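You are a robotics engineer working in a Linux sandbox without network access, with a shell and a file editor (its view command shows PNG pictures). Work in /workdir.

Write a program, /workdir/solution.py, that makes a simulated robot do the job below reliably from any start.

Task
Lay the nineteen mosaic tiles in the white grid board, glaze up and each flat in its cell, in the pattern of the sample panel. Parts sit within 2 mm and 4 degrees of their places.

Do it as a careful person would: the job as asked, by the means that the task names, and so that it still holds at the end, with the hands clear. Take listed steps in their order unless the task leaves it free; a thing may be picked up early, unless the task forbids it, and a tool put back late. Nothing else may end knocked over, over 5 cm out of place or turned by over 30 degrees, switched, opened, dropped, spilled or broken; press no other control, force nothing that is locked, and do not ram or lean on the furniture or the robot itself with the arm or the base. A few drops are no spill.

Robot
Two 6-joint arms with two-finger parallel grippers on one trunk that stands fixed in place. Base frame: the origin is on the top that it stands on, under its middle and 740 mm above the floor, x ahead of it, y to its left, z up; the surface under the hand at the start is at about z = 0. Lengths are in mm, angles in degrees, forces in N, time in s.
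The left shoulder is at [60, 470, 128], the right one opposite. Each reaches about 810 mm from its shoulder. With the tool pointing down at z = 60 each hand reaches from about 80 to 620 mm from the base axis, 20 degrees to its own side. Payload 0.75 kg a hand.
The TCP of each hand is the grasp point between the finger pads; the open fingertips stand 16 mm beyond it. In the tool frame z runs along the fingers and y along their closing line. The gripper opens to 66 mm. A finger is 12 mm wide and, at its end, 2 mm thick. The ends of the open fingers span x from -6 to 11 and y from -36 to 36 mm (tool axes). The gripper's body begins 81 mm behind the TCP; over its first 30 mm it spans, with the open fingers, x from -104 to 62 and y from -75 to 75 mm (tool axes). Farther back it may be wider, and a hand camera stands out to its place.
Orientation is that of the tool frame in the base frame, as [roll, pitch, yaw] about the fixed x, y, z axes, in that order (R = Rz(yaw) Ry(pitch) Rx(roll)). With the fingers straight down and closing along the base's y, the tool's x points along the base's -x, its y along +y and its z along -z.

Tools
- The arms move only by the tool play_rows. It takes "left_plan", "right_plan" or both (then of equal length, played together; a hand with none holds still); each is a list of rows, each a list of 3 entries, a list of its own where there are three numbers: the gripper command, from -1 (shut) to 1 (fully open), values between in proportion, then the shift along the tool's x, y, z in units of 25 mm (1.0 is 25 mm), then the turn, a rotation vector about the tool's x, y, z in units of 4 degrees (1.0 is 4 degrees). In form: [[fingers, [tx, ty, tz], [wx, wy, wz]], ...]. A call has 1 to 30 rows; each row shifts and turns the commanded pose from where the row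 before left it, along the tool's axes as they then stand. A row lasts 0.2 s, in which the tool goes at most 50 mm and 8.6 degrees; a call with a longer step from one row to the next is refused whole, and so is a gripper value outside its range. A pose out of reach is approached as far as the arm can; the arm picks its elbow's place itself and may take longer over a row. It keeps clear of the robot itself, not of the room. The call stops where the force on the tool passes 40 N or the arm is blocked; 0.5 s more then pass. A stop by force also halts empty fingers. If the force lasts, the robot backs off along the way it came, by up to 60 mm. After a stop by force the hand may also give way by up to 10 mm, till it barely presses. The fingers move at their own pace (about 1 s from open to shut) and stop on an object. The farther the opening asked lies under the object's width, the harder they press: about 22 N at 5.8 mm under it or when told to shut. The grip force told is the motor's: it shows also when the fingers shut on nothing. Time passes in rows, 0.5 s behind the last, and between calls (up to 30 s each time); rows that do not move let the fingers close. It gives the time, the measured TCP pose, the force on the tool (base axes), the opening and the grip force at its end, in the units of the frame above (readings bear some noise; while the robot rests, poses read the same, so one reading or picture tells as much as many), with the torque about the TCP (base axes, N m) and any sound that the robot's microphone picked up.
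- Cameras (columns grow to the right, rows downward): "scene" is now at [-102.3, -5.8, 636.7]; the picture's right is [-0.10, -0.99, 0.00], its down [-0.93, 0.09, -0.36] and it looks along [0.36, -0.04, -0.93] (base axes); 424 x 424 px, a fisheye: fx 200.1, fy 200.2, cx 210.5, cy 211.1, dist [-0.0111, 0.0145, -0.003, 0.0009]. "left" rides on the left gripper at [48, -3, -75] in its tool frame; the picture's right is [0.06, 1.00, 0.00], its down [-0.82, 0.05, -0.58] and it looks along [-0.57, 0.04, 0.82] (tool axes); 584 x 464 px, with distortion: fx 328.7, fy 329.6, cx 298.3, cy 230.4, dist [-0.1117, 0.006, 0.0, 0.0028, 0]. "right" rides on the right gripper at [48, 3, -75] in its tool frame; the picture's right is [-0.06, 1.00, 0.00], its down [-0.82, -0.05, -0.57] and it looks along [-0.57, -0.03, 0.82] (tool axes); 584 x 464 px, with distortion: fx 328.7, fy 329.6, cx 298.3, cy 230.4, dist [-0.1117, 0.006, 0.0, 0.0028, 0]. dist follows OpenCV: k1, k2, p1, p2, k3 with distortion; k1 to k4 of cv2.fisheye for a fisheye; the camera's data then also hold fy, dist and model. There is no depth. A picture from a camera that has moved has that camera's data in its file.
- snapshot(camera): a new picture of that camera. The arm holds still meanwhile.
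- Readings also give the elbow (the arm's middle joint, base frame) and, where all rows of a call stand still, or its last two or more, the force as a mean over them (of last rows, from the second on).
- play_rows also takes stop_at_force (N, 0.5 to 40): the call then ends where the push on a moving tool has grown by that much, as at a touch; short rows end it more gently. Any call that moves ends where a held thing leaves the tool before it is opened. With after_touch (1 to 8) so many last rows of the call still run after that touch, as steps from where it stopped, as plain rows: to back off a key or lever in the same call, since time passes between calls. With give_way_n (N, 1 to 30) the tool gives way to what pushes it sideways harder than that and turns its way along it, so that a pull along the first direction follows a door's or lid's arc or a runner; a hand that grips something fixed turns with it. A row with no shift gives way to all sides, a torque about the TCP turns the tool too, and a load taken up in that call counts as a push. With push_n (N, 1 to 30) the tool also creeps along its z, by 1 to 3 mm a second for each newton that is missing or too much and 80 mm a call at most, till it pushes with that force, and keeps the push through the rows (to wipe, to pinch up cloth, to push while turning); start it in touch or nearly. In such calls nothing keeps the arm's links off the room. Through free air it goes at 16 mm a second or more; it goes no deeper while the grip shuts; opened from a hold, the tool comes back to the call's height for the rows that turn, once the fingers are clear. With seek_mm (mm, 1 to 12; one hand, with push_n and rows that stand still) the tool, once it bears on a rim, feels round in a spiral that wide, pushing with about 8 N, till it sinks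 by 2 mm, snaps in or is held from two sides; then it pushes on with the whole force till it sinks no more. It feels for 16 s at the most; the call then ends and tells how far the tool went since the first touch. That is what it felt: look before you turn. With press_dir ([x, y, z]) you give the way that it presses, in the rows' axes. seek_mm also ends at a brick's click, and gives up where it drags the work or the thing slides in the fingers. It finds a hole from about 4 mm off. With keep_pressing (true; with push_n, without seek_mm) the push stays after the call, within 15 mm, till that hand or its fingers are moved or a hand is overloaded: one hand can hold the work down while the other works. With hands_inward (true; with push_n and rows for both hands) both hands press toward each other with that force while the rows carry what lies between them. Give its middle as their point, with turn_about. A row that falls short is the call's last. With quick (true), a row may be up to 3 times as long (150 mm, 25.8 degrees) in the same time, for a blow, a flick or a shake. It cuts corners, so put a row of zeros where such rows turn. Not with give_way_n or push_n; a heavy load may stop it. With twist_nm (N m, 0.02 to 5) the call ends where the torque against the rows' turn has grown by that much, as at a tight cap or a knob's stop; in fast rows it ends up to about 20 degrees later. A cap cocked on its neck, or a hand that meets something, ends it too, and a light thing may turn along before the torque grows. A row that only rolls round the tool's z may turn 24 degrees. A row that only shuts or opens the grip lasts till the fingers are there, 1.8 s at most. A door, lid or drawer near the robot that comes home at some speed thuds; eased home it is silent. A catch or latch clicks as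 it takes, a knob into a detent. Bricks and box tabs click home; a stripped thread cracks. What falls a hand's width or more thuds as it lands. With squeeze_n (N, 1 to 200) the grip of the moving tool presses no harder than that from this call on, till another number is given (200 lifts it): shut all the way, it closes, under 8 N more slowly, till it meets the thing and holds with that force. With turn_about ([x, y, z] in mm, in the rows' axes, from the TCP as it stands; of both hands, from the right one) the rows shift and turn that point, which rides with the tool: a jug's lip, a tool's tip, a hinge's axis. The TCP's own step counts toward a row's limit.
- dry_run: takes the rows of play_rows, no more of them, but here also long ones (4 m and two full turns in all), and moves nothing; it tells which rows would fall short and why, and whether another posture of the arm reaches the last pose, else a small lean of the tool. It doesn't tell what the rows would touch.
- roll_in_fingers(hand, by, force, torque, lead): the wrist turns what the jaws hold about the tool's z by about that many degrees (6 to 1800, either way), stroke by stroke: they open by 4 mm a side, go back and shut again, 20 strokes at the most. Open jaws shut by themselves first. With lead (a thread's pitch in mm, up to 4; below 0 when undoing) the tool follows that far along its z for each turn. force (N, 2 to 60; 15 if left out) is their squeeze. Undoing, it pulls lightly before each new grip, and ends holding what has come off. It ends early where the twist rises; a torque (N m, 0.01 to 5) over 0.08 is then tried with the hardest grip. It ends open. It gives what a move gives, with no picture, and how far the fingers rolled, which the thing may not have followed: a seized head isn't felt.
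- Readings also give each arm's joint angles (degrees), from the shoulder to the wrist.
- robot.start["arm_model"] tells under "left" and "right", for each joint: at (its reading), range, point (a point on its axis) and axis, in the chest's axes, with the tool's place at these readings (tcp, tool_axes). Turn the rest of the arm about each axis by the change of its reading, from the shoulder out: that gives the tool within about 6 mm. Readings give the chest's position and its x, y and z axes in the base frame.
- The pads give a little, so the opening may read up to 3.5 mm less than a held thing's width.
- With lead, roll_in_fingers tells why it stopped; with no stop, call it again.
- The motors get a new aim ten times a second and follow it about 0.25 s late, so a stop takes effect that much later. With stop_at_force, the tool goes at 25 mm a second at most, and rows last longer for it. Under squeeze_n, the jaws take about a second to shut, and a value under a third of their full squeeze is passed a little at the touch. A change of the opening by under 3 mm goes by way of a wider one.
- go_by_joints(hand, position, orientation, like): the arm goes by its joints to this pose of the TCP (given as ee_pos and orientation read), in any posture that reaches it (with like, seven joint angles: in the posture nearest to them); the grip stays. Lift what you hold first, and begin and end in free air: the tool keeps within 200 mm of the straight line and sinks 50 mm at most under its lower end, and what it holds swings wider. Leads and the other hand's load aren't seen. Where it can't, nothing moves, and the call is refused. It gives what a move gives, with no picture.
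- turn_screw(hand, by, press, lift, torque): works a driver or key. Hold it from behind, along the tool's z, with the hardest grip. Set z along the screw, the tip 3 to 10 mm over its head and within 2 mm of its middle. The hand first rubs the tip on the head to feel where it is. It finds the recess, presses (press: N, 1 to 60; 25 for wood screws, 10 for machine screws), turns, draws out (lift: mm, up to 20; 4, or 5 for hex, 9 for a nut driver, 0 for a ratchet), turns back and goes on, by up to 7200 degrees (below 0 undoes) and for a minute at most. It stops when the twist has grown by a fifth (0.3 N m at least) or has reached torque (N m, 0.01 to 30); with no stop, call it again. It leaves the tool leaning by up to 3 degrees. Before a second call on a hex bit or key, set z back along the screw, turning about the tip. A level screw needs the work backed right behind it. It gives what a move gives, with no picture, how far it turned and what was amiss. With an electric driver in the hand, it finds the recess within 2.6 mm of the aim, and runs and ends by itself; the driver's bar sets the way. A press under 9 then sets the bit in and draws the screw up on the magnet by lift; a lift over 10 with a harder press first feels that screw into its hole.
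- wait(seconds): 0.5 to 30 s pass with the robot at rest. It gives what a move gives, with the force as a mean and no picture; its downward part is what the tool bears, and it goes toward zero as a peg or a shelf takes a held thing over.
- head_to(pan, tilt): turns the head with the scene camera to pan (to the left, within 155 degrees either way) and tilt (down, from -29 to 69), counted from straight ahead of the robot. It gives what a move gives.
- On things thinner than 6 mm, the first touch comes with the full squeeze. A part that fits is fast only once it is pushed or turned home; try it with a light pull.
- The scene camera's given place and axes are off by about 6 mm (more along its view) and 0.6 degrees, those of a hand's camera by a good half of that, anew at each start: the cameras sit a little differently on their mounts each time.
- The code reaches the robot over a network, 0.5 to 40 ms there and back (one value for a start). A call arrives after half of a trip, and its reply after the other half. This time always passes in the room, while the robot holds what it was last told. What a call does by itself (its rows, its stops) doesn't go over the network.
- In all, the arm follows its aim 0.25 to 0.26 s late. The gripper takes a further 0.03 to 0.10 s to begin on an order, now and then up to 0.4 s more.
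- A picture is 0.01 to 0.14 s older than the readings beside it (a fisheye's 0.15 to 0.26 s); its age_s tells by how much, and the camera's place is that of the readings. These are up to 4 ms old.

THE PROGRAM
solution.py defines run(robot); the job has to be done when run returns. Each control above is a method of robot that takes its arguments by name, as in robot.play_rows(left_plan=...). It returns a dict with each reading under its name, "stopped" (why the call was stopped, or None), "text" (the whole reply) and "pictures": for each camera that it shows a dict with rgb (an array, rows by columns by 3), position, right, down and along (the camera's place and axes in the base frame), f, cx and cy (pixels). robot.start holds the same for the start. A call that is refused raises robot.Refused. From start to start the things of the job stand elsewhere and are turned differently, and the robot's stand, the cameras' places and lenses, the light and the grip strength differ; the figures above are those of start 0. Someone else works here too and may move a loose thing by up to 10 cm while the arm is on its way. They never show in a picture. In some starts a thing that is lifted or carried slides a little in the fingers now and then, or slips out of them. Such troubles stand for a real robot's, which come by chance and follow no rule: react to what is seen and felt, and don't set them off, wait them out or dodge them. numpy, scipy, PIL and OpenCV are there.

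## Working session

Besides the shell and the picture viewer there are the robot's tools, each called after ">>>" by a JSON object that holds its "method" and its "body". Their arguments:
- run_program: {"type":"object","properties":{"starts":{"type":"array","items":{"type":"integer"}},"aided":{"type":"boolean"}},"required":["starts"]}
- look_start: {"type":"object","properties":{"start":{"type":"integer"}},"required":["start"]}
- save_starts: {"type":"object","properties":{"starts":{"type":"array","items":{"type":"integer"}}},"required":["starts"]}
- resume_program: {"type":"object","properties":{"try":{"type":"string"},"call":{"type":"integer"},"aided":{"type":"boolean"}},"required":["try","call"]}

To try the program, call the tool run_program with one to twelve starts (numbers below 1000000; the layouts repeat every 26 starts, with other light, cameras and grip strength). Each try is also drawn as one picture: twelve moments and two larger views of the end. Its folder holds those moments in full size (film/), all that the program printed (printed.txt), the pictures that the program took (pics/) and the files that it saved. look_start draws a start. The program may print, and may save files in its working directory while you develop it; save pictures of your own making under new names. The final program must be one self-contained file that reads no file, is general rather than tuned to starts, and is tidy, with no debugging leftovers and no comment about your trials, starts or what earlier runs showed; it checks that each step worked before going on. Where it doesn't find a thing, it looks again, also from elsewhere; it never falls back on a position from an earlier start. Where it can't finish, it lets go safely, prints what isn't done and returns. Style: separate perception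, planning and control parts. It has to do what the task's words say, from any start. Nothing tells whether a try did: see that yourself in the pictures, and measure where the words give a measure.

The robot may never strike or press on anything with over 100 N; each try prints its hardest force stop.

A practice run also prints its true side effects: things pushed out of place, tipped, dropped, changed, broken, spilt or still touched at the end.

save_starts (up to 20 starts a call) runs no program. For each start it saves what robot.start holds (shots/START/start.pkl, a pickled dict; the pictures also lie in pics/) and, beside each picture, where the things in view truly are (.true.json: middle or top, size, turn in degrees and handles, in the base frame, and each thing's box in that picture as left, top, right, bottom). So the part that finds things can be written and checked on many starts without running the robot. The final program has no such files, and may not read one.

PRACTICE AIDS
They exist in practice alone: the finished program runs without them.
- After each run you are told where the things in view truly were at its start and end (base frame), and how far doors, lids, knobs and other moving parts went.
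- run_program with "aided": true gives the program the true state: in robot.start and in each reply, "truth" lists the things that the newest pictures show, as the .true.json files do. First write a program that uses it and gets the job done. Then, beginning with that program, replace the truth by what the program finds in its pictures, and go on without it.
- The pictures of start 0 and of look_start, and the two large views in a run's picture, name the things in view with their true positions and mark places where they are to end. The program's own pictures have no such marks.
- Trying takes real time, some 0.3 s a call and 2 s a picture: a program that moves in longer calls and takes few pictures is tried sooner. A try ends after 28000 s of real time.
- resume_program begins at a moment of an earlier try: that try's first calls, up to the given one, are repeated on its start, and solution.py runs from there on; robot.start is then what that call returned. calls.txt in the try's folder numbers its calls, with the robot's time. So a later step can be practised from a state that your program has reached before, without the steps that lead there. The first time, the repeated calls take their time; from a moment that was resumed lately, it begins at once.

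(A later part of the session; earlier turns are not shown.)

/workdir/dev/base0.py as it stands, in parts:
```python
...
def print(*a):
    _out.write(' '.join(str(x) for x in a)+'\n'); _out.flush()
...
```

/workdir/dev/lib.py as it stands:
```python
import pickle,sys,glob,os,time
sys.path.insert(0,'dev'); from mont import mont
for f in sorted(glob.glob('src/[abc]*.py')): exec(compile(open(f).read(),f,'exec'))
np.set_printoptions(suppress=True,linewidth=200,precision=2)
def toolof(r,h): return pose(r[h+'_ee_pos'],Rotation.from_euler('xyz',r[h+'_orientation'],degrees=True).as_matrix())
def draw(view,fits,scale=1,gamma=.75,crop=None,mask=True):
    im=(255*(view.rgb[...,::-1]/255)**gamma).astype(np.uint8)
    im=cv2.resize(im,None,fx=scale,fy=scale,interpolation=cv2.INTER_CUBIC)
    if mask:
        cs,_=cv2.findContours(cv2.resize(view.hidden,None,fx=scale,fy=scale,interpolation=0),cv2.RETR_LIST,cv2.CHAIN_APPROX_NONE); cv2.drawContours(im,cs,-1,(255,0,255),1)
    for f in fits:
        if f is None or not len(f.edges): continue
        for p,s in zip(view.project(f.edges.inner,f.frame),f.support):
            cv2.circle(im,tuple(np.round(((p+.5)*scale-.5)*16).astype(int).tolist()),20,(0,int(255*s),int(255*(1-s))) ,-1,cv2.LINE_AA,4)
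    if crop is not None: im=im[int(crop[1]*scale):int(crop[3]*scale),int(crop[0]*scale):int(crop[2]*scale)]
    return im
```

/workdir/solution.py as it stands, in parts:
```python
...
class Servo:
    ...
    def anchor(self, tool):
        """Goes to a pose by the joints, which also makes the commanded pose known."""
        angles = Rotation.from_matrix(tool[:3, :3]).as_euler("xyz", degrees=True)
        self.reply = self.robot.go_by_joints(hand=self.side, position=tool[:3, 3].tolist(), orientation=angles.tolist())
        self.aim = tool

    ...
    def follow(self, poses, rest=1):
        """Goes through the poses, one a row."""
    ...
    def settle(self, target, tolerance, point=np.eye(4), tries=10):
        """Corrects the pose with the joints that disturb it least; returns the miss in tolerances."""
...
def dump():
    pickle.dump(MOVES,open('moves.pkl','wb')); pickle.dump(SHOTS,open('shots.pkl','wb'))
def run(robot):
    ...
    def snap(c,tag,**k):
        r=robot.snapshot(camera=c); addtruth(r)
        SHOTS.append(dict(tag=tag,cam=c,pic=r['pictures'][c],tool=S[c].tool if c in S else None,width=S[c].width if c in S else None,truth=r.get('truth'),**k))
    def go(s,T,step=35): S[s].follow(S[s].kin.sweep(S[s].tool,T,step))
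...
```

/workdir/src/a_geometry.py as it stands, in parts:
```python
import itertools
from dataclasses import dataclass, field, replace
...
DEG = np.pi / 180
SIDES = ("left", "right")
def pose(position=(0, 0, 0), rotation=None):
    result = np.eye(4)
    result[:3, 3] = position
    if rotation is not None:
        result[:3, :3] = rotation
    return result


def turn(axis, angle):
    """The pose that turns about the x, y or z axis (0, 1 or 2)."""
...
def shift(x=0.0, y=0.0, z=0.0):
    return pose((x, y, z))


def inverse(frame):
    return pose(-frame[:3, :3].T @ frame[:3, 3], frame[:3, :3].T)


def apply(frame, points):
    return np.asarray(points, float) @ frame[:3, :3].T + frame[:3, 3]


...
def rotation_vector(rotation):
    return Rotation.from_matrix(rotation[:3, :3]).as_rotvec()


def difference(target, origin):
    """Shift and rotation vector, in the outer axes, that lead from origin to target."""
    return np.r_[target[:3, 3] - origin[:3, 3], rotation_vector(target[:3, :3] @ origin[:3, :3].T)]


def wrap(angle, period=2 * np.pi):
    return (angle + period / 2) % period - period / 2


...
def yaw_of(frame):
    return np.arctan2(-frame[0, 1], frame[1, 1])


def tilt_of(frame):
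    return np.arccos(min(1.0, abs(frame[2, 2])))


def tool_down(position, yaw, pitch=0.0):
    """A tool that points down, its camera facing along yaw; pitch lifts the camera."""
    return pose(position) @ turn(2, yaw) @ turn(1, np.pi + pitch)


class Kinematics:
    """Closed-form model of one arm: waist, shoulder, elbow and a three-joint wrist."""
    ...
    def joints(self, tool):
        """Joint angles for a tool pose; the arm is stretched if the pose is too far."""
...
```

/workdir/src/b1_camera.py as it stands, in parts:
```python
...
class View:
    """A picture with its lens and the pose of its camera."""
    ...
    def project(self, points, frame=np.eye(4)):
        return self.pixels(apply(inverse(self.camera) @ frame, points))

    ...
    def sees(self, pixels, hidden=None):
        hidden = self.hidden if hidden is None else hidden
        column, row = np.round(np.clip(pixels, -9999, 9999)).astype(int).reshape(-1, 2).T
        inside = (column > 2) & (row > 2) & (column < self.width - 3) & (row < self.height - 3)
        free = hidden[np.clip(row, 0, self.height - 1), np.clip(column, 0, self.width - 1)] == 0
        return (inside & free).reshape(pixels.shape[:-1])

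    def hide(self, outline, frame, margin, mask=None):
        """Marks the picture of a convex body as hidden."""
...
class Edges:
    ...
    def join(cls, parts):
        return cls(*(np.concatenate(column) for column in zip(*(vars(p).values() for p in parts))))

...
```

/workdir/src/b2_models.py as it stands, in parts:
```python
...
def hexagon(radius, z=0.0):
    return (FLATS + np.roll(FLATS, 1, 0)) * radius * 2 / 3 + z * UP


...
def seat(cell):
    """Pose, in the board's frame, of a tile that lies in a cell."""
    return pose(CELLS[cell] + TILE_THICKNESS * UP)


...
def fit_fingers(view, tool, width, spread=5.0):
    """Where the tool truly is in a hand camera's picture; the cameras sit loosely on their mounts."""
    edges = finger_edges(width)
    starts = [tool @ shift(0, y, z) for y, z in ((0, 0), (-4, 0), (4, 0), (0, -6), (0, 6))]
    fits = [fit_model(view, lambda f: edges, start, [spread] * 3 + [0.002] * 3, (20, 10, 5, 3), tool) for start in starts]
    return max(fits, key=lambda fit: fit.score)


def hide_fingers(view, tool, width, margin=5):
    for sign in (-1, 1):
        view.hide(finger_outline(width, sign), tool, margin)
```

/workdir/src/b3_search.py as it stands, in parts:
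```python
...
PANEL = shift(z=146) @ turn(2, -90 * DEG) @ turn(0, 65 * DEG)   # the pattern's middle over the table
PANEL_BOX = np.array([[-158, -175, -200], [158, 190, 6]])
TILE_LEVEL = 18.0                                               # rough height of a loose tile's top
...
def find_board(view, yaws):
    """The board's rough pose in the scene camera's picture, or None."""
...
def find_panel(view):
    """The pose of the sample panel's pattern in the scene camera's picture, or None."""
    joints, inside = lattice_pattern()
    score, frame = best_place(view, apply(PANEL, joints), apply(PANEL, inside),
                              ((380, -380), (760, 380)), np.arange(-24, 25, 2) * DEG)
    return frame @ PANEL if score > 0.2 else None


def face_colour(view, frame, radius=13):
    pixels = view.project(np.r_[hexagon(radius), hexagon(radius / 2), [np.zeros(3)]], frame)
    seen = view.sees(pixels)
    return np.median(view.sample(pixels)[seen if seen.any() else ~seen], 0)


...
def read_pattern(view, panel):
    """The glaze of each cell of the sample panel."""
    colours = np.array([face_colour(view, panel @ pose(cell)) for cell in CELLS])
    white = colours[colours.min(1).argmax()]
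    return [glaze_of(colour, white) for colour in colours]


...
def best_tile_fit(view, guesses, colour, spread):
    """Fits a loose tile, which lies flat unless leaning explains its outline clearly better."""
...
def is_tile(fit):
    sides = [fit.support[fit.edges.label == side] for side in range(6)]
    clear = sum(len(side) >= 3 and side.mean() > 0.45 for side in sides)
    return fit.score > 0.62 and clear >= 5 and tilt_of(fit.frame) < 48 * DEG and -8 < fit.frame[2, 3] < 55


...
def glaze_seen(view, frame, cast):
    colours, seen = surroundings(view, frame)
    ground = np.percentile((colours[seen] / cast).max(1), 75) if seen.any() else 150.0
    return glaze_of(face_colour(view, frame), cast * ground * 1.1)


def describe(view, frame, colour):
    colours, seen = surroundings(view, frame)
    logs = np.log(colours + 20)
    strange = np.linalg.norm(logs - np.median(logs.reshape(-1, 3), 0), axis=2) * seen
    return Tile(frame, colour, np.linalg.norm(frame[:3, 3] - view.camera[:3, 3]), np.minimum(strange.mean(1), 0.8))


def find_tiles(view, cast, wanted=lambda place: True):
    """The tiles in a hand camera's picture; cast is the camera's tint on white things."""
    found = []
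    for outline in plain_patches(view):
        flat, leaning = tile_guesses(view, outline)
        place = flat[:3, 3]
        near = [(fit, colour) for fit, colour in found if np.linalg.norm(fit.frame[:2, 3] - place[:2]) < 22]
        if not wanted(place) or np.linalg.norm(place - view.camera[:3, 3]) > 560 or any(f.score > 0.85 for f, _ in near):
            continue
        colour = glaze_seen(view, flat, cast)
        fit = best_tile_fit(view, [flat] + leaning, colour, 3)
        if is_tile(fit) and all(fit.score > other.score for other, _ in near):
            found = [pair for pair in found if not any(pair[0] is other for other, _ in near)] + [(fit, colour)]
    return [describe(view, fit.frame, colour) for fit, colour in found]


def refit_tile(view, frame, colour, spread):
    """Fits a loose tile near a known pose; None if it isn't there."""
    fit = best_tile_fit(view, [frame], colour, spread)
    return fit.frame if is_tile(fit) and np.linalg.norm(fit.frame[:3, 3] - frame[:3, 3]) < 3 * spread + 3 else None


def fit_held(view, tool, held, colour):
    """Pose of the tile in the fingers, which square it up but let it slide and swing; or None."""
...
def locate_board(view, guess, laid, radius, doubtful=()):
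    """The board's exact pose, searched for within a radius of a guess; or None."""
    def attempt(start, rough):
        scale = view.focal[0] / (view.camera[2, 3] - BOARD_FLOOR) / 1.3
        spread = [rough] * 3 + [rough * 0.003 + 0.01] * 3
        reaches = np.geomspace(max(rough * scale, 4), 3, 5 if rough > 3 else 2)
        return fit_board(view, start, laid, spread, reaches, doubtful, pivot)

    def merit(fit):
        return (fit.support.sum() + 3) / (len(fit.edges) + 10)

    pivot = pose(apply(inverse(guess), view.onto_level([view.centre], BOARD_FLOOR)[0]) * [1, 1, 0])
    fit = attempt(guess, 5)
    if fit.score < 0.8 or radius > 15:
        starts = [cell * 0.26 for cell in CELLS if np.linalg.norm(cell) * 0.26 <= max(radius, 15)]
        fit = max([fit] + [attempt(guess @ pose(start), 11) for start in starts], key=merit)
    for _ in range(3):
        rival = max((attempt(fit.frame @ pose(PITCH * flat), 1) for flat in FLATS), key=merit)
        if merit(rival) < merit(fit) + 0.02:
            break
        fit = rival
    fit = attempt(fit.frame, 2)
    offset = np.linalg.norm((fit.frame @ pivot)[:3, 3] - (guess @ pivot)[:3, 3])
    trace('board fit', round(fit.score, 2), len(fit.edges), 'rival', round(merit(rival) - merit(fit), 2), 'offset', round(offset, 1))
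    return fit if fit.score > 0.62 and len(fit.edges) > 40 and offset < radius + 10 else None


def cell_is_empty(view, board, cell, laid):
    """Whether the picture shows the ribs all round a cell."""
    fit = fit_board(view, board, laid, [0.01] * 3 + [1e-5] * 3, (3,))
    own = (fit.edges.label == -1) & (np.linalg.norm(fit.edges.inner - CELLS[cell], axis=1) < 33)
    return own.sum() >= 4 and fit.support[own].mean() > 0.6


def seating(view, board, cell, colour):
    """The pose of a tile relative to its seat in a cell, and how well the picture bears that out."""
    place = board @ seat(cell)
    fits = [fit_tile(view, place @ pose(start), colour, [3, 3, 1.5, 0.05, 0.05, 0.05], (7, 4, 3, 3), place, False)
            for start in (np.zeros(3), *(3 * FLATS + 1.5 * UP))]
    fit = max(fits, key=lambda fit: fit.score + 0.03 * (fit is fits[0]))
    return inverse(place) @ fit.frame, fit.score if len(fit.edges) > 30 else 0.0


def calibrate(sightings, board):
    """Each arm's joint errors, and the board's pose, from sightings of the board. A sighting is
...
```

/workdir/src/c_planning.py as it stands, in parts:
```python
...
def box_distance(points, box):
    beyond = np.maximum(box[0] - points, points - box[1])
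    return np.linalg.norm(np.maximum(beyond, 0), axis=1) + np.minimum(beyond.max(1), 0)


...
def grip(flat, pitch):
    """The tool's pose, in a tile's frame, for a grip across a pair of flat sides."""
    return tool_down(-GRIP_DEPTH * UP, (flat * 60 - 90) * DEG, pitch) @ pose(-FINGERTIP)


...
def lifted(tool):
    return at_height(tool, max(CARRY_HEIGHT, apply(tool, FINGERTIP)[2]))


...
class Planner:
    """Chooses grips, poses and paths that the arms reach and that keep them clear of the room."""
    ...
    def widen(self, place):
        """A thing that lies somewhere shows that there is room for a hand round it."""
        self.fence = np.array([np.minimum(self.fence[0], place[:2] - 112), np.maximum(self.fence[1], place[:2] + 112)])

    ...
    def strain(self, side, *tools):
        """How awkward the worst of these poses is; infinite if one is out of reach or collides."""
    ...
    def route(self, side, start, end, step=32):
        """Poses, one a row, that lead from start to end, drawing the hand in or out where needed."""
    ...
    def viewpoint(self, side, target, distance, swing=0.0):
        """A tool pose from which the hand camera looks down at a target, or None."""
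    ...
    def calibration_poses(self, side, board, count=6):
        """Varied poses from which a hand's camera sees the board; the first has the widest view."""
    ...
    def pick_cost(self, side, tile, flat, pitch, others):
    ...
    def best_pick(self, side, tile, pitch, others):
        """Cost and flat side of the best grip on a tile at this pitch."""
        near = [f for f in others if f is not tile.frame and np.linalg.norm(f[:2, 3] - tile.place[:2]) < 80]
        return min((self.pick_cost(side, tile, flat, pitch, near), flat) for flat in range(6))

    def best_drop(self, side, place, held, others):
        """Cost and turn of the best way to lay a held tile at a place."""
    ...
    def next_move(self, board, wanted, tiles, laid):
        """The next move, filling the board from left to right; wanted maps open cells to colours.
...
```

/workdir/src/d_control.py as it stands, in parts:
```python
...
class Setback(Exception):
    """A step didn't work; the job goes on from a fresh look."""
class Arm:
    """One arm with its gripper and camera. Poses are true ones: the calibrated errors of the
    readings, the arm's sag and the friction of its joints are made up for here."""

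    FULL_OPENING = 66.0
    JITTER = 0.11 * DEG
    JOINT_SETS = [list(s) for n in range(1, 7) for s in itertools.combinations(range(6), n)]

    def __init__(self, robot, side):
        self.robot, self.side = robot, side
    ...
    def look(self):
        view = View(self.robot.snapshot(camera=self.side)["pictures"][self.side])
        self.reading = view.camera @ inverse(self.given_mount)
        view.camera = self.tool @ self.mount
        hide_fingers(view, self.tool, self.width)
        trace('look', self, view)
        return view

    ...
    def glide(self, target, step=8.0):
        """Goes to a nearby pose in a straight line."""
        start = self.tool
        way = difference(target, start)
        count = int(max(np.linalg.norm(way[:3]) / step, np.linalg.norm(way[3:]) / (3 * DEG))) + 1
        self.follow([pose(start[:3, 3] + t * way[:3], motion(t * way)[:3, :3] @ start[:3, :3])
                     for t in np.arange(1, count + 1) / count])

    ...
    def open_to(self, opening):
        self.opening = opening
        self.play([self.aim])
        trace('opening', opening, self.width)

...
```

```bash
cd /workdir && python3 - <<'E'
s=open('src/b3_search.py').read()
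s=s.replace('''def find_tiles(view, cast, wanted=lambda place: True):''','''def find_tiles(view, cast, wanted=lambda frame, colour: True):''')
s=s.replace('''        if not wanted(place) or np.linalg.norm(place - view.camera[:3, 3]) > 560 or any(f.score > 0.85 for f, _ in near):
            continue
        colour = glaze_seen(view, flat, cast)
        fit = best_tile_fit(view, [flat] + leaning, colour, 3)
        if is_tile(fit) and all(fit.score > other.score for other, _ in near):''','''        if np.linalg.norm(place - view.camera[:3, 3]) > 520 or any(fit.score > 0.85 for fit, _ in near):
            continue
        colour = glaze_seen(view, flat, cast)
        if not wanted(flat, colour):
            continue
        fit = best_tile_fit(view, [flat] + leaning, colour, 3)
        if is_tile(fit) and wanted(fit.frame, colour) and all(fit.score > other.score for other, _ in near):''')
a=s.index('def cell_is_empty'); b=s.index('def seating')
s=s[:a]+'''def belongs_to_board(view, board, laid, frame, colour):
    """Whether what looks like a tile is an empty cell, or a tile that has been laid."""
    eye, seen = apply(inverse(board), [view.camera[:3, 3], frame[:3, 3]])
    for cell, middle in enumerate(CELLS):
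        level = TILE_THICKNESS if cell in laid else 1.5
        hit = eye + (seen - eye) * (eye[2] - level) / (eye[2] - seen[2])
        if np.linalg.norm(hit[:2] - middle[:2]) < 8 and colour == laid.get(cell, "white"):
            return abs(wrap(yaw_of(frame) - yaw_of(board), 60 * DEG)) < 8 * DEG
    return False


'''+s[b:]
open('src/b3_search.py','w').write(s)
E
cat > src/e_task.py <<'E'


# ======================================================================
# The job
# ======================================================================

RELEASE_GAP = 4.0                 # a tile is let go at the height of the ribs, which guide it in
RELEASE_OPENING = 2 * TILE_RADIUS + 4.5
HEAD_POSES = ((0, 55), (12, 46), (-12, 64))
TABLE_SPOTS = np.array([(x, y, TILE_LEVEL) for x in range(130, 660, 58) for y in range(-580, 621, 60)], float)


class Job:
    def __init__(self, robot):
        self.robot = robot
        self.arms = {side: Arm(robot, side) for side in SIDES}
        self.active = None
        self.planner = self.board = self.pattern = None
        self.tiles = []           # loose tiles
        self.laid = {}            # cell -> colour

    # ---------------------------------------------------------------- moving about

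    def rest_pose(self, arm):
        x, y, _ = arm.kin.shoulder
        return tool_down((x + 190, y + np.sign(y) * 20, 270), 0)

    def rise(self, arm):
        if apply(arm.tool, FINGERTIP)[2] < CARRY_HEIGHT - 6:
            arm.glide(lifted(arm.tool))

    def travel(self, arm, target):
        self.rise(arm)
        poses = self.planner.route(arm.side, arm.tool, target)
        if poses is None:
            raise Setback(f"no clear way for the {arm.side} arm")
        arm.follow(poses)

    def use(self, side):
        """The arm of that side, with the other one out of its way; None puts both at rest."""
        if self.active not in (None, side):
            arm = self.arms[self.active]
            self.travel(arm, self.rest_pose(arm))
            arm.anchor(arm.aim)
        self.active = side
        return self.arms.get(side)

    def look_at(self, target, distance, swing=0.0):
        """Points a hand camera at a target; returns the arm and its picture, or None."""
        def remoteness(side):
            return np.linalg.norm(target - self.arms[side].kin.shoulder) - 130 * (side == self.active)

        for side in sorted(SIDES, key=remoteness):
            tool = self.planner.viewpoint(side, target, distance, swing)
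            if tool is not None:
                arm = self.use(side)
                self.travel(arm, tool)
                return arm, arm.look()
        return None

    # ---------------------------------------------------------------- getting to know the place

    def overviews(self):
        for pan, tilt in HEAD_POSES:
            self.robot.head_to(pan=pan, tilt=tilt)
            yield View(self.robot.snapshot(camera="scene")["pictures"]["scene"])

    def read_sample(self):
        for view in self.overviews():
            board, panel = find_board(view, np.arange(0, 180, 2) * DEG), find_panel(view)
            if board is not None and panel is not None:
                break
        else:
            raise Setback("the grid board or the sample panel can't be seen")
        sample = read_pattern(view, panel)
        twist = np.round((yaw_of(board) - np.arctan2(panel[1, 0], panel[0, 0])) / (60 * DEG)) * 60 * DEG
        self.pattern = {cell: sample[np.linalg.norm(CELLS - spot, axis=1).argmin()]
                        for cell, spot in enumerate(apply(turn(2, twist), CELLS))}
        self.board = board
        self.planner = Planner({side: arm.kin for side, arm in self.arms.items()}, panel)
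        trace('sample', ''.join(c[0] for c in sample), board[:3, 3], yaw_of(board) / DEG, panel[:3, 3])

    def find_board_again(self):
        for view in self.overviews():
            board = find_board(view, yaw_of(self.board) + np.arange(-60, 61, 2) * DEG)
            if board is not None:
                trace('board again', board[:3, 3], yaw_of(board) / DEG)
                if np.linalg.norm(board[:3, 3] - self.board[:3, 3]) > 22 or abs(wrap(yaw_of(board) - yaw_of(self.board))) > 4 * DEG:
                    self.board = board
                return
        raise Setback("the grid board can't be seen")

    def calibrate_arms(self):
        sightings, rough = [], self.board
        for side in SIDES[::-1]:
            arm, offsets, whites = self.use(side), [], []
            for tool in self.planner.calibration_poses(side, self.board):
                self.travel(arm, tool)
                view = arm.look()
                fingers = fit_fingers(view, arm.tool, arm.width)
                if fingers.score > 0.6:
                    offsets.append((inverse(arm.tool) @ fingers.frame)[:3, 3] + (arm.given_mount - arm.mount)[:3, 3])
                    arm.mount = pose(-np.median(offsets, 0)) @ arm.given_mount
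                    view.camera, view.hidden[:] = arm.tool @ arm.mount, 0
                    hide_fingers(view, arm.tool, arm.width)
                fit = locate_board(view, self.board, {}, 30 if whites else 80)
                if fit is None or not offsets:
                    continue
                whites.append(np.median([face_colour(view, fit.frame @ pose(cell)) for cell in CELLS
                                         if view.sees(view.project(cell, fit.frame))], 0))
                sightings.append((side, arm.kin, arm.q, inverse(fit.frame) @ arm.tool))
                errors, self.board, misfit = calibrate(sightings, rough)
                for other in self.arms.values():
                    other.errors = errors[other.side]
                trace('calibrated', side, round(misfit, 1), errors[side] / DEG, self.board[:3, 3], round(yaw_of(self.board) / DEG, 1), offsets[-1])
            if len(whites) < 3 or misfit > 8:
                raise Setback(f"the {side} hand's camera doesn't show the board where it should be")
            arm.cast = np.median(whites, 0) / np.median(whites, 0).mean()

    def prepare(self):
        for arm in self.arms.values():
            arm.anchor(self.rest_pose(arm))
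        for attempts_left in (2, 1, 0):
            try:
                self.use(None)
                self.read_sample()
                return self.calibrate_arms()
            except Setback as setback:
                trace('SETBACK', setback)
                if not attempts_left:
                    raise

    # ---------------------------------------------------------------- keeping track of the tiles

    @property
    def wanted(self):
        return {cell: colour for cell, colour in self.pattern.items() if cell not in self.laid}

    def missing(self):
        return Counter(self.wanted.values()) - Counter(tile.colour for tile in self.tiles)

    def over_cells(self, place, margin=54):
        return np.linalg.norm(apply(self.board, CELLS)[:, :2] - place[:2], axis=1).min() < margin

    def notice(self, arm, view, around=None):
        """Takes note of the loose tiles in a picture, or of those around a place, and returns them."""
        board = None
        if around is None or self.over_cells(around, 90):
            board = locate_board(view, self.board, self.laid, 10)

        def loose(frame, colour):
            place = frame[:3, 3]
            if around is not None and np.linalg.norm(place[:2] - around[:2]) > 75:
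                return False
            if box_distance(apply(inverse(self.planner.panel), [place]), PANEL_BOX)[0] < 10:
                return False
            if self.over_cells(place, 30):
                return board is not None and not belongs_to_board(view, board.frame, self.laid, frame, colour)
            return True

        noticed = []
        for tile in find_tiles(view, arm.cast, loose):
            known = min(self.tiles, key=lambda other: np.linalg.norm(other.place[:2] - tile.place[:2]), default=None)
            if known is None or np.linalg.norm(known.place[:2] - tile.place[:2]) > 36:
                self.tiles.append(tile)
                known = tile
            elif tile.distance < known.distance + 30 or around is not None:
                vars(known).update(vars(tile), setbacks=known.setbacks)
            self.planner.widen(tile.place)
            noticed.append(known)
            trace('tile', tile)
        return noticed

    def search(self):
        """Looks over the table, and again from other sides, till the tiles for all open cells are known."""
        spots = TABLE_SPOTS[box_distance(apply(inverse(self.planner.panel), TABLE_SPOTS), PANEL_BOX) > 25]
        spots = spots[np.min([np.linalg.norm(spots - arm.kin.shoulder * [1, 1, 0], axis=1) for arm in self.arms.values()], 0) > 115]
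        for distance, swing in ((330, 0), (260, 35 * DEG), (260, -35 * DEG)):
            unseen = spots
            while len(unseen) and self.missing():
                hand = self.arms[self.active or SIDES[0]].tool[:3, 3]
                gaps = np.linalg.norm(unseen[:, None] - unseen, axis=2)
                target = unseen[np.argmax((gaps < 0.45 * distance).sum(1) - np.linalg.norm(unseen - hand, axis=1) / 25)]
                done = np.linalg.norm(unseen - target, axis=1) < 70
                sight = self.look_at(target, distance, swing)
                if sight:
                    arm, view = sight
                    self.notice(arm, view)
                    done |= view.sees(view.project(unseen[:, None] + hexagon(30))).all(1) & (
                        np.linalg.norm(unseen - view.camera[:3, 3], axis=1) < 1.35 * distance)
                unseen = unseen[~done]
            trace('searched', len(self.tiles), dict(self.missing()))
            if not self.missing():
                return
            self.use(None)
            self.find_board_again()

    # ---------------------------------------------------------------- picking and laying

    def take_aim(self, arm, move):
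        """Looks at the tile from above its grip; False if it lies otherwise than the plan assumed."""
        tile, before = move.tile, replace(move.tile)
        if arm.opening < arm.FULL_OPENING:
            arm.open_to(arm.FULL_OPENING)
        self.travel(arm, tile.frame @ grip(move.flat, move.pitch) @ shift(z=-LOOK_BACK))
        view = arm.look()
        if tile not in self.notice(arm, view, before.place):
            frame = refit_tile(view, before.frame, tile.colour, 5)
            if frame is None or self.over_cells(frame[:3, 3], 30):
                self.tiles.remove(tile)
                raise Setback("a tile is no longer where it was")
            vars(tile).update(vars(describe(view, frame, tile.colour)), setbacks=tile.setbacks)
        move.flat = int(np.argmax(FLATS @ tile.frame[:3, :3].T @ arm.tool[:3, 1]))
        others = [other.frame for other in self.tiles] + [self.board @ seat(cell) for cell in self.laid]
        cost = self.planner.pick_cost(arm.side, tile, move.flat, move.pitch, [f for f in others if f is not tile.frame])
        best = self.planner.best_pick(arm.side, tile, move.pitch, others)[0]
        trace('aim', round(cost, 1), round(best, 1), tile.clutter, move.flat)
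        return (tile.colour == before.colour and np.linalg.norm(tile.place - before.place) < 25
                and cost < np.inf and (cost < best + 1.5 or before.distance < 220))

    def pick(self, arm, move):
        """Grips and lifts a tile; returns its pose in the tool's frame."""
        tile, hold = move.tile, grip(move.flat, move.pitch)
        tips = pose(FINGERTIP)
        tile.setbacks.append(tile.frame[:3, :3] @ FLATS[move.flat])
        for _ in range(3):
            above = tile.frame @ shift(z=GRIP_DEPTH + 13) @ hold
            arm.glide(above, 14)
            frame = refit_tile(arm.look(), tile.frame, tile.colour, 2.5)
            if frame is None:
                raise Setback("a tile can't be made out from close by")
            tile.frame = frame
            offset = (inverse(frame) @ arm.tool @ tips)[:3, 3]
            trace('near', offset, round(tilt_of(frame) / DEG, 1), frame[:3, 3])
            if np.hypot(*offset[:2]) < 5:
                break
        target = tile.frame @ hold
        arm.glide(tile.frame @ shift(z=3.5) @ hold, 6)
        arm.settle(target, tips, (1.5, 0.7, 1.5 * DEG, 2 * DEG), 6)
        miss = difference(arm.tool @ tips, target @ tips)
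        if abs(miss[:3] @ tile.frame[:3, 2]) > 1.8 or np.linalg.norm(miss[:3]) > 4:
            raise Setback("the fingers don't get down beside a tile")
        arm.open_to(0)
        if not arm.holds_tile:
            arm.open_to(arm.FULL_OPENING)
            raise Setback("the fingers didn't close on a tile")
        self.tiles.remove(tile)
        self.rise(arm)
        return inverse(hold)

    def see_load(self, arm, held, colour):
        """A picture with the carried tile masked, and that tile's pose in the tool's frame."""
        if not arm.holds_tile:
            raise Setback("a tile slipped out of the fingers")
        view = arm.look()
        held = fit_held(view, arm.tool, held, colour)
        if held is None:
            raise Setback("the tile in the fingers can't be made out")
        view.hide(TILE_BODY, arm.tool @ held, 4)
        trace('held', arm, held)
        return view, held

    def see_board(self, view, doubtful=()):
        fit = locate_board(view, self.board, self.laid, 10, doubtful)
        if fit is None:
            self.find_board_again()
            fit = locate_board(view, self.board, self.laid, 40, doubtful)
        if fit is None:
            raise Setback("the board can't be made out from the hand")
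        self.board = fit.frame
        trace('board', fit.frame[:3, 3], round(yaw_of(fit.frame) / DEG, 2), round(tilt_of(fit.frame) / DEG, 2))

    def lay(self, arm, held, colour, spot, exact):
        """Carries the held tile to a spot of the board and lets it go there."""
        held = self.see_load(arm, held, colour)[1]
        others = [tile.frame for tile in self.tiles] + [self.board @ seat(cell) for cell in self.laid]
        cost, twist = self.planner.best_drop(arm.side, self.board @ spot, held, others)
        if np.isinf(cost):
            raise Setback("the place for a tile is out of reach")
        spot = spot @ turn(2, twist)
        self.travel(arm, lifted(self.board @ spot @ inverse(held)))
        for attempt in range(8):
            view, held = self.see_load(arm, held, colour)
            self.see_board(view)
            tips = apply(inverse(held), FINGERTIP + [[-5, 0, 0], [5, 0, 0]])
            gap = np.clip(-tips[:, 2].min() - 1.5, RELEASE_GAP, 7) if exact else 2.0
            goal = self.board @ spot @ shift(z=gap)
            miss = difference(arm.tool @ held, goal)
            aside = np.hypot(*miss[:2])
            trace('lay', attempt, miss * [1, 1, 1, 57.3, 57.3, 57.3], round(gap, 1))
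            slack = (1 + 0.15 * attempt) if exact else 3
            if aside + 15 * abs(miss[5]) < 0.65 * slack and abs(miss[2]) < 1.0 * slack and np.hypot(*miss[3:5]) < 2.5 * DEG:
                arm.open_to(RELEASE_OPENING)
                return spot
            target = goal @ inverse(held)
            if aside > 30 or self.planner.strain(arm.side, target) == np.inf:
                raise Setback("the board is no longer where it was")
            if aside > 4 or np.linalg.norm(miss[3:]) > 6 * DEG:
                if miss[2] < 10:
                    arm.glide(shift(z=12) @ arm.tool, 6)
                arm.glide(shift(z=14) @ target)
                arm.settle(shift(z=14) @ target, held, (1.5, 2.0, 1.5 * DEG, 1.5 * DEG), 3)
                continue
            if miss[2] > 6:
                arm.glide(shift(z=4) @ target, 7)
            arm.settle(target, held, (0.35, 0.6, 1.2 * DEG, 0.6 * DEG), 6)
        raise Setback("a tile doesn't come to rest over its place")

    def withdraw(self, arm):
        arm.glide(shift(z=14) @ arm.tool, 5)
        arm.opening = arm.FULL_OPENING
        arm.glide(shift(z=22) @ arm.tool, 6)

    def carry_out(self, move):
        arm = self.use(move.side)
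        if not self.take_aim(arm, move):
            return
        origin, colour = move.tile.frame, move.tile.colour
        held = self.pick(arm, move)
        self.lay(arm, held, colour, move.spot, move.cell is not None)
        self.withdraw(arm)
        view = arm.look()
        if move.cell is None:
            self.notice(arm, view, (self.board @ move.spot)[:3, 3])
            return
        self.see_board(view, [move.cell])
        offset, score = seating(view, self.board, move.cell, colour)
        trace('seating', move.cell, colour, offset[:3, 3], rotation_vector(offset) / DEG, round(score, 2))
        self.laid[move.cell] = colour

    def work(self):
        self.prepare()
        setbacks = 0
        while self.wanted and setbacks < 6:
            try:
                if self.missing():
                    self.search()
                move = self.planner.next_move(self.board, self.wanted, self.tiles, self.laid)
                if move is None:
                    raise Setback("no tile can be brought to an open cell")
                trace('MOVE', len(self.laid), move.side, move.tile.colour, move.tile.place, 'tilt', round(tilt_of(move.tile.frame) / DEG), 'pitch', round(move.pitch / DEG), 'cell', move.cell, 'cost', round(move.cost, 1))
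                self.carry_out(move)
            except Setback as setback:
                trace('SETBACK', setback)
                setbacks += 1
                if self.active and self.arms[self.active].holds_tile:
                    return
        self.use(None)


def run(robot):
    job = Job(robot)
    try:
        job.work()
    except Setback as setback:
        print(setback)
    trace('end', job)
E
sed -i 's/^import itertools$/import itertools\nfrom collections import Counter/' src/a_geometry.py
cat > dev/logger.py <<'E'


import pickle, time, traceback
_out=open('out.txt','w'); _t0=time.time()
np.set_printoptions(suppress=True,linewidth=220,precision=1)
LOG=dict(moves=[],looks=[],truth=[],texts=[]); _calls=[0]; _truth=[None]
def say(*a):
    _out.write(f'[{_calls[0]}] '+' '.join(str(x) for x in a)+'\n'); _out.flush()
def trace(tag,*a):
    if tag=='move':
        s,start,wanted,kind=a
        LOG['moves'].append(dict(call=_calls[0],side=s.side,tag=kind,start=start,wanted=wanted,q=s.q,aim=s.kin.joints(s.aim),heading=s.heading.copy(),trim=s.trim.copy()))
    elif tag=='look':
        s,v=a; j=_job[0]
        LOG['looks'].append(dict(call=_calls[0],side=s.side,camera=v.camera.copy(),tool=s.tool,reading=s.reading,width=s.width,opening=s.opening,cast=s.cast,truth=_truth[0],board=j.board,laid=dict(j.laid),notes=[]))
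    elif tag=='reply':
        t=a[0]['text']
        if a[0]['stopped'] or 'short' in t or 'sound' in t or 'heard' in t: say('TEXT',' | '.join(l for l in t.split('\n') if not l.startswith(('left_','right_','chest','head','t:')))[:400])
    elif tag=='tile':
        t=a[0]; best=''
        if _truth[0]:
            T=[x for x in _truth[0] if x['name']=='mosaic tile']
            if T:
                x=min(T,key=lambda x:np.linalg.norm(t.place-x['centre'])); best=f"err {(t.frame@shift(z=-5.25))[:3,3]-x['centre']} true tilt {x['tilt']}"
        say('  tile',t.colour,t.place,round(tilt_of(t.frame)/DEG),'d',round(t.distance),best)
    elif tag=='held':
        s,h=a; p=apply(inverse(h),FINGERTIP)
        LOG['looks'][-1]['held']=h
        say('  held tips',p,'pitch',round(np.arctan2(h[0,2],-h[2,2])/DEG,1),'roll',round(h[1,2]/DEG,1),'yaw',round(wrap(np.arctan2(h[1,1],h[1,0]),60*DEG)/DEG,1),'w',s.width)
    elif tag=='end':
        say('END',len(a[0].laid),round(time.time()-_t0),'s real',round(time.process_time()),'s cpu')
    else:
        if LOG['looks']: LOG['looks'][-1]['notes'].append((tag,[x if not isinstance(x,Exception) else str(x) for x in a]))
        say(('' if tag.isupper() else '  ')+tag,*a)
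class _Robot:
    def __init__(s,r): s._r=r
    def __getattr__(s,k):
        f=getattr(s._r,k)
        if k in('start','Refused'): return f
        def g(**kw):
            r=f(**kw); _calls[0]+=1
            if k=='snapshot': _truth[0]=r.get('truth')
            return r
        return g
_job=[None]; _init=Job.__init__
def _ji(self,r): _job[0]=self; _init(self,r)
Job.__init__=_ji
_run=run
def run(robot):
    try: _run(_Robot(robot))
    except Exception: say('CRASH',traceback.format_exc()); raise
    finally: pickle.dump(LOG,open('log.pkl','wb'))
E
cat > dev/build.sh <<'E'
#!/bin/bash
cd /workdir
if [ "$1" = final ]; then cat src/*.py | grep -v '^ *trace(' > solution.py
else cat src/*.py dev/logger.py $@ > solution.py; fi
python3 -m py_compile solution.py && wc -l solution.py
E
chmod +x dev/build.sh; dev/build.sh
sed -i "s#^for f in sorted#def trace(*a): pass\nfor f in sorted#" dev/lib.py
cat > dev/t15.py <<'E'
exec(open('dev/lib.py').read())
K={'left':Kinematics([60,470,128]),'right':Kinematics([60,-470,128])}
for s,px in ((1,(554,91)),(14,(605,106)),(20,(581,151)),(25,(599,112))):
    S=pickle.load(open(f'runs/007_start{s}/shots.pkl','rb')); T=S[-1]['truth']
    b=[t for t in T if t['name']=='grid board'][0]; B=shift(*b['centre'][:2],BOARD_FLOOR)@turn(2,b['yaw']*DEG)
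    P=Planner(K,shift(*px)@PANEL); t=time.time()
    for h in SIDES:
        c=P.calibration_poses(h,B); print(h,len(c),[(x[:3,3].round().tolist(),round(yaw_of(x)/DEG)) for x in c])
        rest=tool_down((250,K[h].shoulder[1]*490/470,270),0); print(K[h].joints(rest)/DEG,P.strain(h,rest),[len(P.route(h,a,b_) or []) for a,b_ in zip([rest]+c,c+[rest])])
    print(time.time()-t)
E
python3 dev/t15.py
```

```text
1571 solution.py
left 6 [([263.0, 167.0, 224.0], -56), ([327.0, 35.0, 148.0], 84), ([339.0, 150.0, 118.0], 84), ([180.0, 183.0, 92.0], -56), ([392.0, 294.0, 148.0], -126), ([361.0, 58.0, 148.0], 164)]
[  6.01 -31.19 110.82  -0.   100.37   6.01] 0.0 [17, 29, 8, 29, 22, 15, 40]
right 6 [([262.0, -20.0, 212.0], 66), ([344.0, -0.0, 118.0], -154), ([425.0, -92.0, 148.0], 136), ([174.0, -70.0, 148.0], 66), ([267.0, 0.0, 92.0], -4), ([332.0, 5.0, 118.0], -74)]
[ -6.01 -31.19 110.82   0.   100.37  -6.01] 0.0 [26, 30, 16, 20, 15, 16, 29]
0.4803180694580078
left 6 [([304.0, 159.0, 224.0], -52), ([287.0, 73.0, 118.0], 88), ([280.0, 287.0, 148.0], -52), ([423.0, 295.0, 148.0], -122), ([272.0, 113.0, 118.0], 168), ([449.0, 143.0, 92.0], 168)]
[  6.01 -31.19 110.82  -0.   100.37   6.01] 0.0 [17, 30, 33, 17, 16, 9, 39]
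right 6 [([301.0, -20.0, 212.0], 62), ([383.0, -6.0, 118.0], -158), ([458.0, -103.0, 148.0], 132), ([209.0, -64.0, 148.0], 62), ([200.0, 56.0, 92.0], -8), ([372.0, -0.0, 118.0], -78)]
[ -6.01 -31.19 110.82   0.   100.37  -6.01] 0.0 [26, 30, 16, 20, 16, 16, 29]
0.4328467845916748
left 6 [([228.0, 160.0, 229.0], -62), ([196.0, 1.0, 92.0], 78), ([179.0, 111.0, 118.0], 78), ([351.0, 307.0, 148.0], -132), ([277.0, 209.0, 118.0], 158), ([403.0, 132.0, 148.0], 158)]
[  6.01 -31.19 110.82  -0.   100.37   6.01] 0.0 [17, 32, 8, 51, 16, 8, 41]
right 6 [([214.0, -4.0, 212.0], 72), ([315.0, 68.0, 197.0], -148), ([293.0, 24.0, 118.0], -148), ([383.0, -58.0, 148.0], 142), ([246.0, -100.0, 148.0], 72), ([167.0, 66.0, 118.0], -68)]
[ -6.01 -31.19 110.82   0.   100.37  -6.01] 0.0 [28, 38, 4, 16, 17, 32, 34]
0.5346870422363281
left 6 [([291.0, 160.0, 224.0], -53), ([268.0, 17.0, 92.0], 87), ([182.0, 98.0, 92.0], 17), ([303.0, 244.0, 92.0], -53), ([413.0, 294.0, 148.0], -123), ([282.0, 83.0, 118.0], 167)]
[  6.01 -31.19 110.82  -0.   100.37   6.01] 0.0 [17, 31, 14, 20, 18, 16, 39]
right 6 [([288.0, -22.0, 212.0], 63), ([370.0, -6.0, 118.0], -157), ([447.0, -101.0, 148.0], 133), ([198.0, -67.0, 148.0], 63), ([293.0, -1.0, 92.0], -7), ([359.0, 0.0, 118.0], -77)]
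[ -6.01 -31.19 110.82   0.   100.37  -6.01] 0.0 [26, 30, 16, 20, 15, 16, 29]
0.6608524322509766
```

>>> {"method": "run_program", "body": {"starts": [1,20], "aided": true}}

```text
start 1: the program ran to its end; ended at 310 s after 218 calls; force stops 0; side effects: ms tile2 is still touched; picture: runs/008_start1/film.png
truly, at the start (base frame, mm): grid board middle [313.0, 93.0, 10.0], turned -90.0 degrees; mosaic tile middle [455.0, -371.0, 14.0], turned 79.0 degrees; mosaic tile middle [275.0, 569.0, 15.0], turned -116.0 degrees; mosaic tile middle [485.0, 435.0, 5.0], turned -10.0 degrees; mosaic tile middle [189.0, -108.0, 20.0], turned 76.0 degrees; mosaic tile middle [259.0, 410.0, 20.0], turned -121.0 degrees; mosaic tile middle [385.0, 297.0, 20.0], turned 28.0 degrees; mosaic tile middle [286.0, -407.0, 5.0], turned -95.0 degrees; mosaic tile middle [271.0, -131.0, 20.0], turned 16.0 degrees; mosaic tile middle [489.0, 350.0, 5.0], turned -114.0 degrees; mosaic tile middle [541.0, -250.0, 20.0], turned 143.0 degrees; mosaic tile middle [150.0, 336.0, 5.0], turned -47.0 degrees; mosaic tile middle [142.0, -293.0, 5.0], turned 86.0 degrees; mosaic tile middle [561.0, -114.0, 14.0], turned -171.0 degrees; mosaic tile middle [414.0, -260.0, 20.0], turned -153.0 degrees; mosaic tile middle [181.0, 577.0, 13.0], turned 77.0 degrees
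truly, at the end (base frame, mm): grid board middle [313.0, 93.0, 10.0], turned -90.0 degrees; mosaic tile middle [455.0, -371.0, 14.0], turned 79.0 degrees; mosaic tile middle [361.0, 176.0, 21.0], turned -90.0 degrees; mosaic tile middle [407.0, 147.0, 25.0], turned 150.0 degrees; mosaic tile middle [189.0, -108.0, 20.0], turned 76.0 degrees; mosaic tile middle [259.0, 410.0, 20.0], turned -121.0 degrees; mosaic tile middle [385.0, 297.0, 20.0], turned 28.0 degrees; mosaic tile middle [286.0, -407.0, 5.0], turned -95.0 degrees; mosaic tile middle [271.0, -131.0, 20.0], turned 16.0 degrees; mosaic tile middle [489.0, 350.0, 5.0], turned -114.0 degrees; mosaic tile middle [541.0, -250.0, 20.0], turned 143.0 degrees; mosaic tile middle [150.0, 336.0, 5.0], turned -47.0 degrees; mosaic tile middle [142.0, -293.0, 5.0], turned 86.0 degrees; mosaic tile middle [561.0, -114.0, 14.0], turned -171.0 degrees; mosaic tile middle [414.0, -260.0, 20.0], turned -153.0 degrees; mosaic tile middle [181.0, 577.0, 13.0], turned 77.0 degrees

start 20: the program ran to its end; ended at 375 s after 254 calls; force stops 0; side effects: ms tile3 is still touched; picture: runs/008_start20/film.png
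truly, at the start (base frame, mm): grid board middle [253.0, 114.0, 10.0], turned 175.0 degrees; mosaic tile middle [273.0, -286.0, 20.0], turned -94.0 degrees; mosaic tile middle [459.0, 379.0, 20.0], turned -17.0 degrees; mosaic tile middle [231.0, -130.0, 19.0], turned -102.0 degrees; mosaic tile middle [553.0, 525.0, 5.0], turned 6.0 degrees; mosaic tile middle [334.0, 337.0, 20.0], turned 121.0 degrees; mosaic tile middle [375.0, -285.0, 20.0], turned -8.0 degrees; mosaic tile middle [273.0, -400.0, 5.0], turned -178.0 degrees; mosaic tile middle [565.0, -218.0, 20.0], turned 176.0 degrees; mosaic tile middle [204.0, -211.0, 5.0], turned 179.0 degrees; mosaic tile middle [453.0, -345.0, 20.0], turned 177.0 degrees; mosaic tile middle [487.0, -247.0, 20.0], turned -67.0 degrees; mosaic tile middle [241.0, 474.0, 20.0], turned 122.0 degrees; mosaic tile middle [449.0, -130.0, 20.0], turned -58.0 degrees; mosaic tile middle [187.0, 312.0, 5.0], turned 92.0 degrees; mosaic tile middle [332.0, -138.0, 20.0], turned 144.0 degrees
truly, at the end (base frame, mm): grid board middle [253.0, 114.0, 10.0], turned 175.0 degrees; mosaic tile middle [273.0, -286.0, 20.0], turned -94.0 degrees; mosaic tile middle [540.0, 384.0, 5.0], turned -89.0 degrees; mosaic tile middle [207.0, 215.0, 21.0], turned 116.0 degrees; mosaic tile middle [174.0, 171.0, 28.0], turned 114.0 degrees; mosaic tile middle [553.0, 525.0, 5.0], turned 6.0 degrees; mosaic tile middle [375.0, -285.0, 20.0], turned -8.0 degrees; mosaic tile middle [273.0, -400.0, 5.0], turned -178.0 degrees; mosaic tile middle [207.0, 561.0, 5.0], turned -96.0 degrees; mosaic tile middle [565.0, -218.0, 20.0], turned 176.0 degrees; mosaic tile middle [204.0, -211.0, 5.0], turned 179.0 degrees; mosaic tile middle [453.0,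 -345.0, 20.0], turned 177.0 degrees; mosaic tile middle [487.0, -247.0, 20.0], turned -67.0 degrees; mosaic tile middle [241.0, 474.0, 20.0], turned 122.0 degrees; mosaic tile middle [449.0, -130.0, 20.0], turned -58.0 degrees; mosaic tile middle [262.0, 210.0, 21.0], turned 115.0 degrees
```

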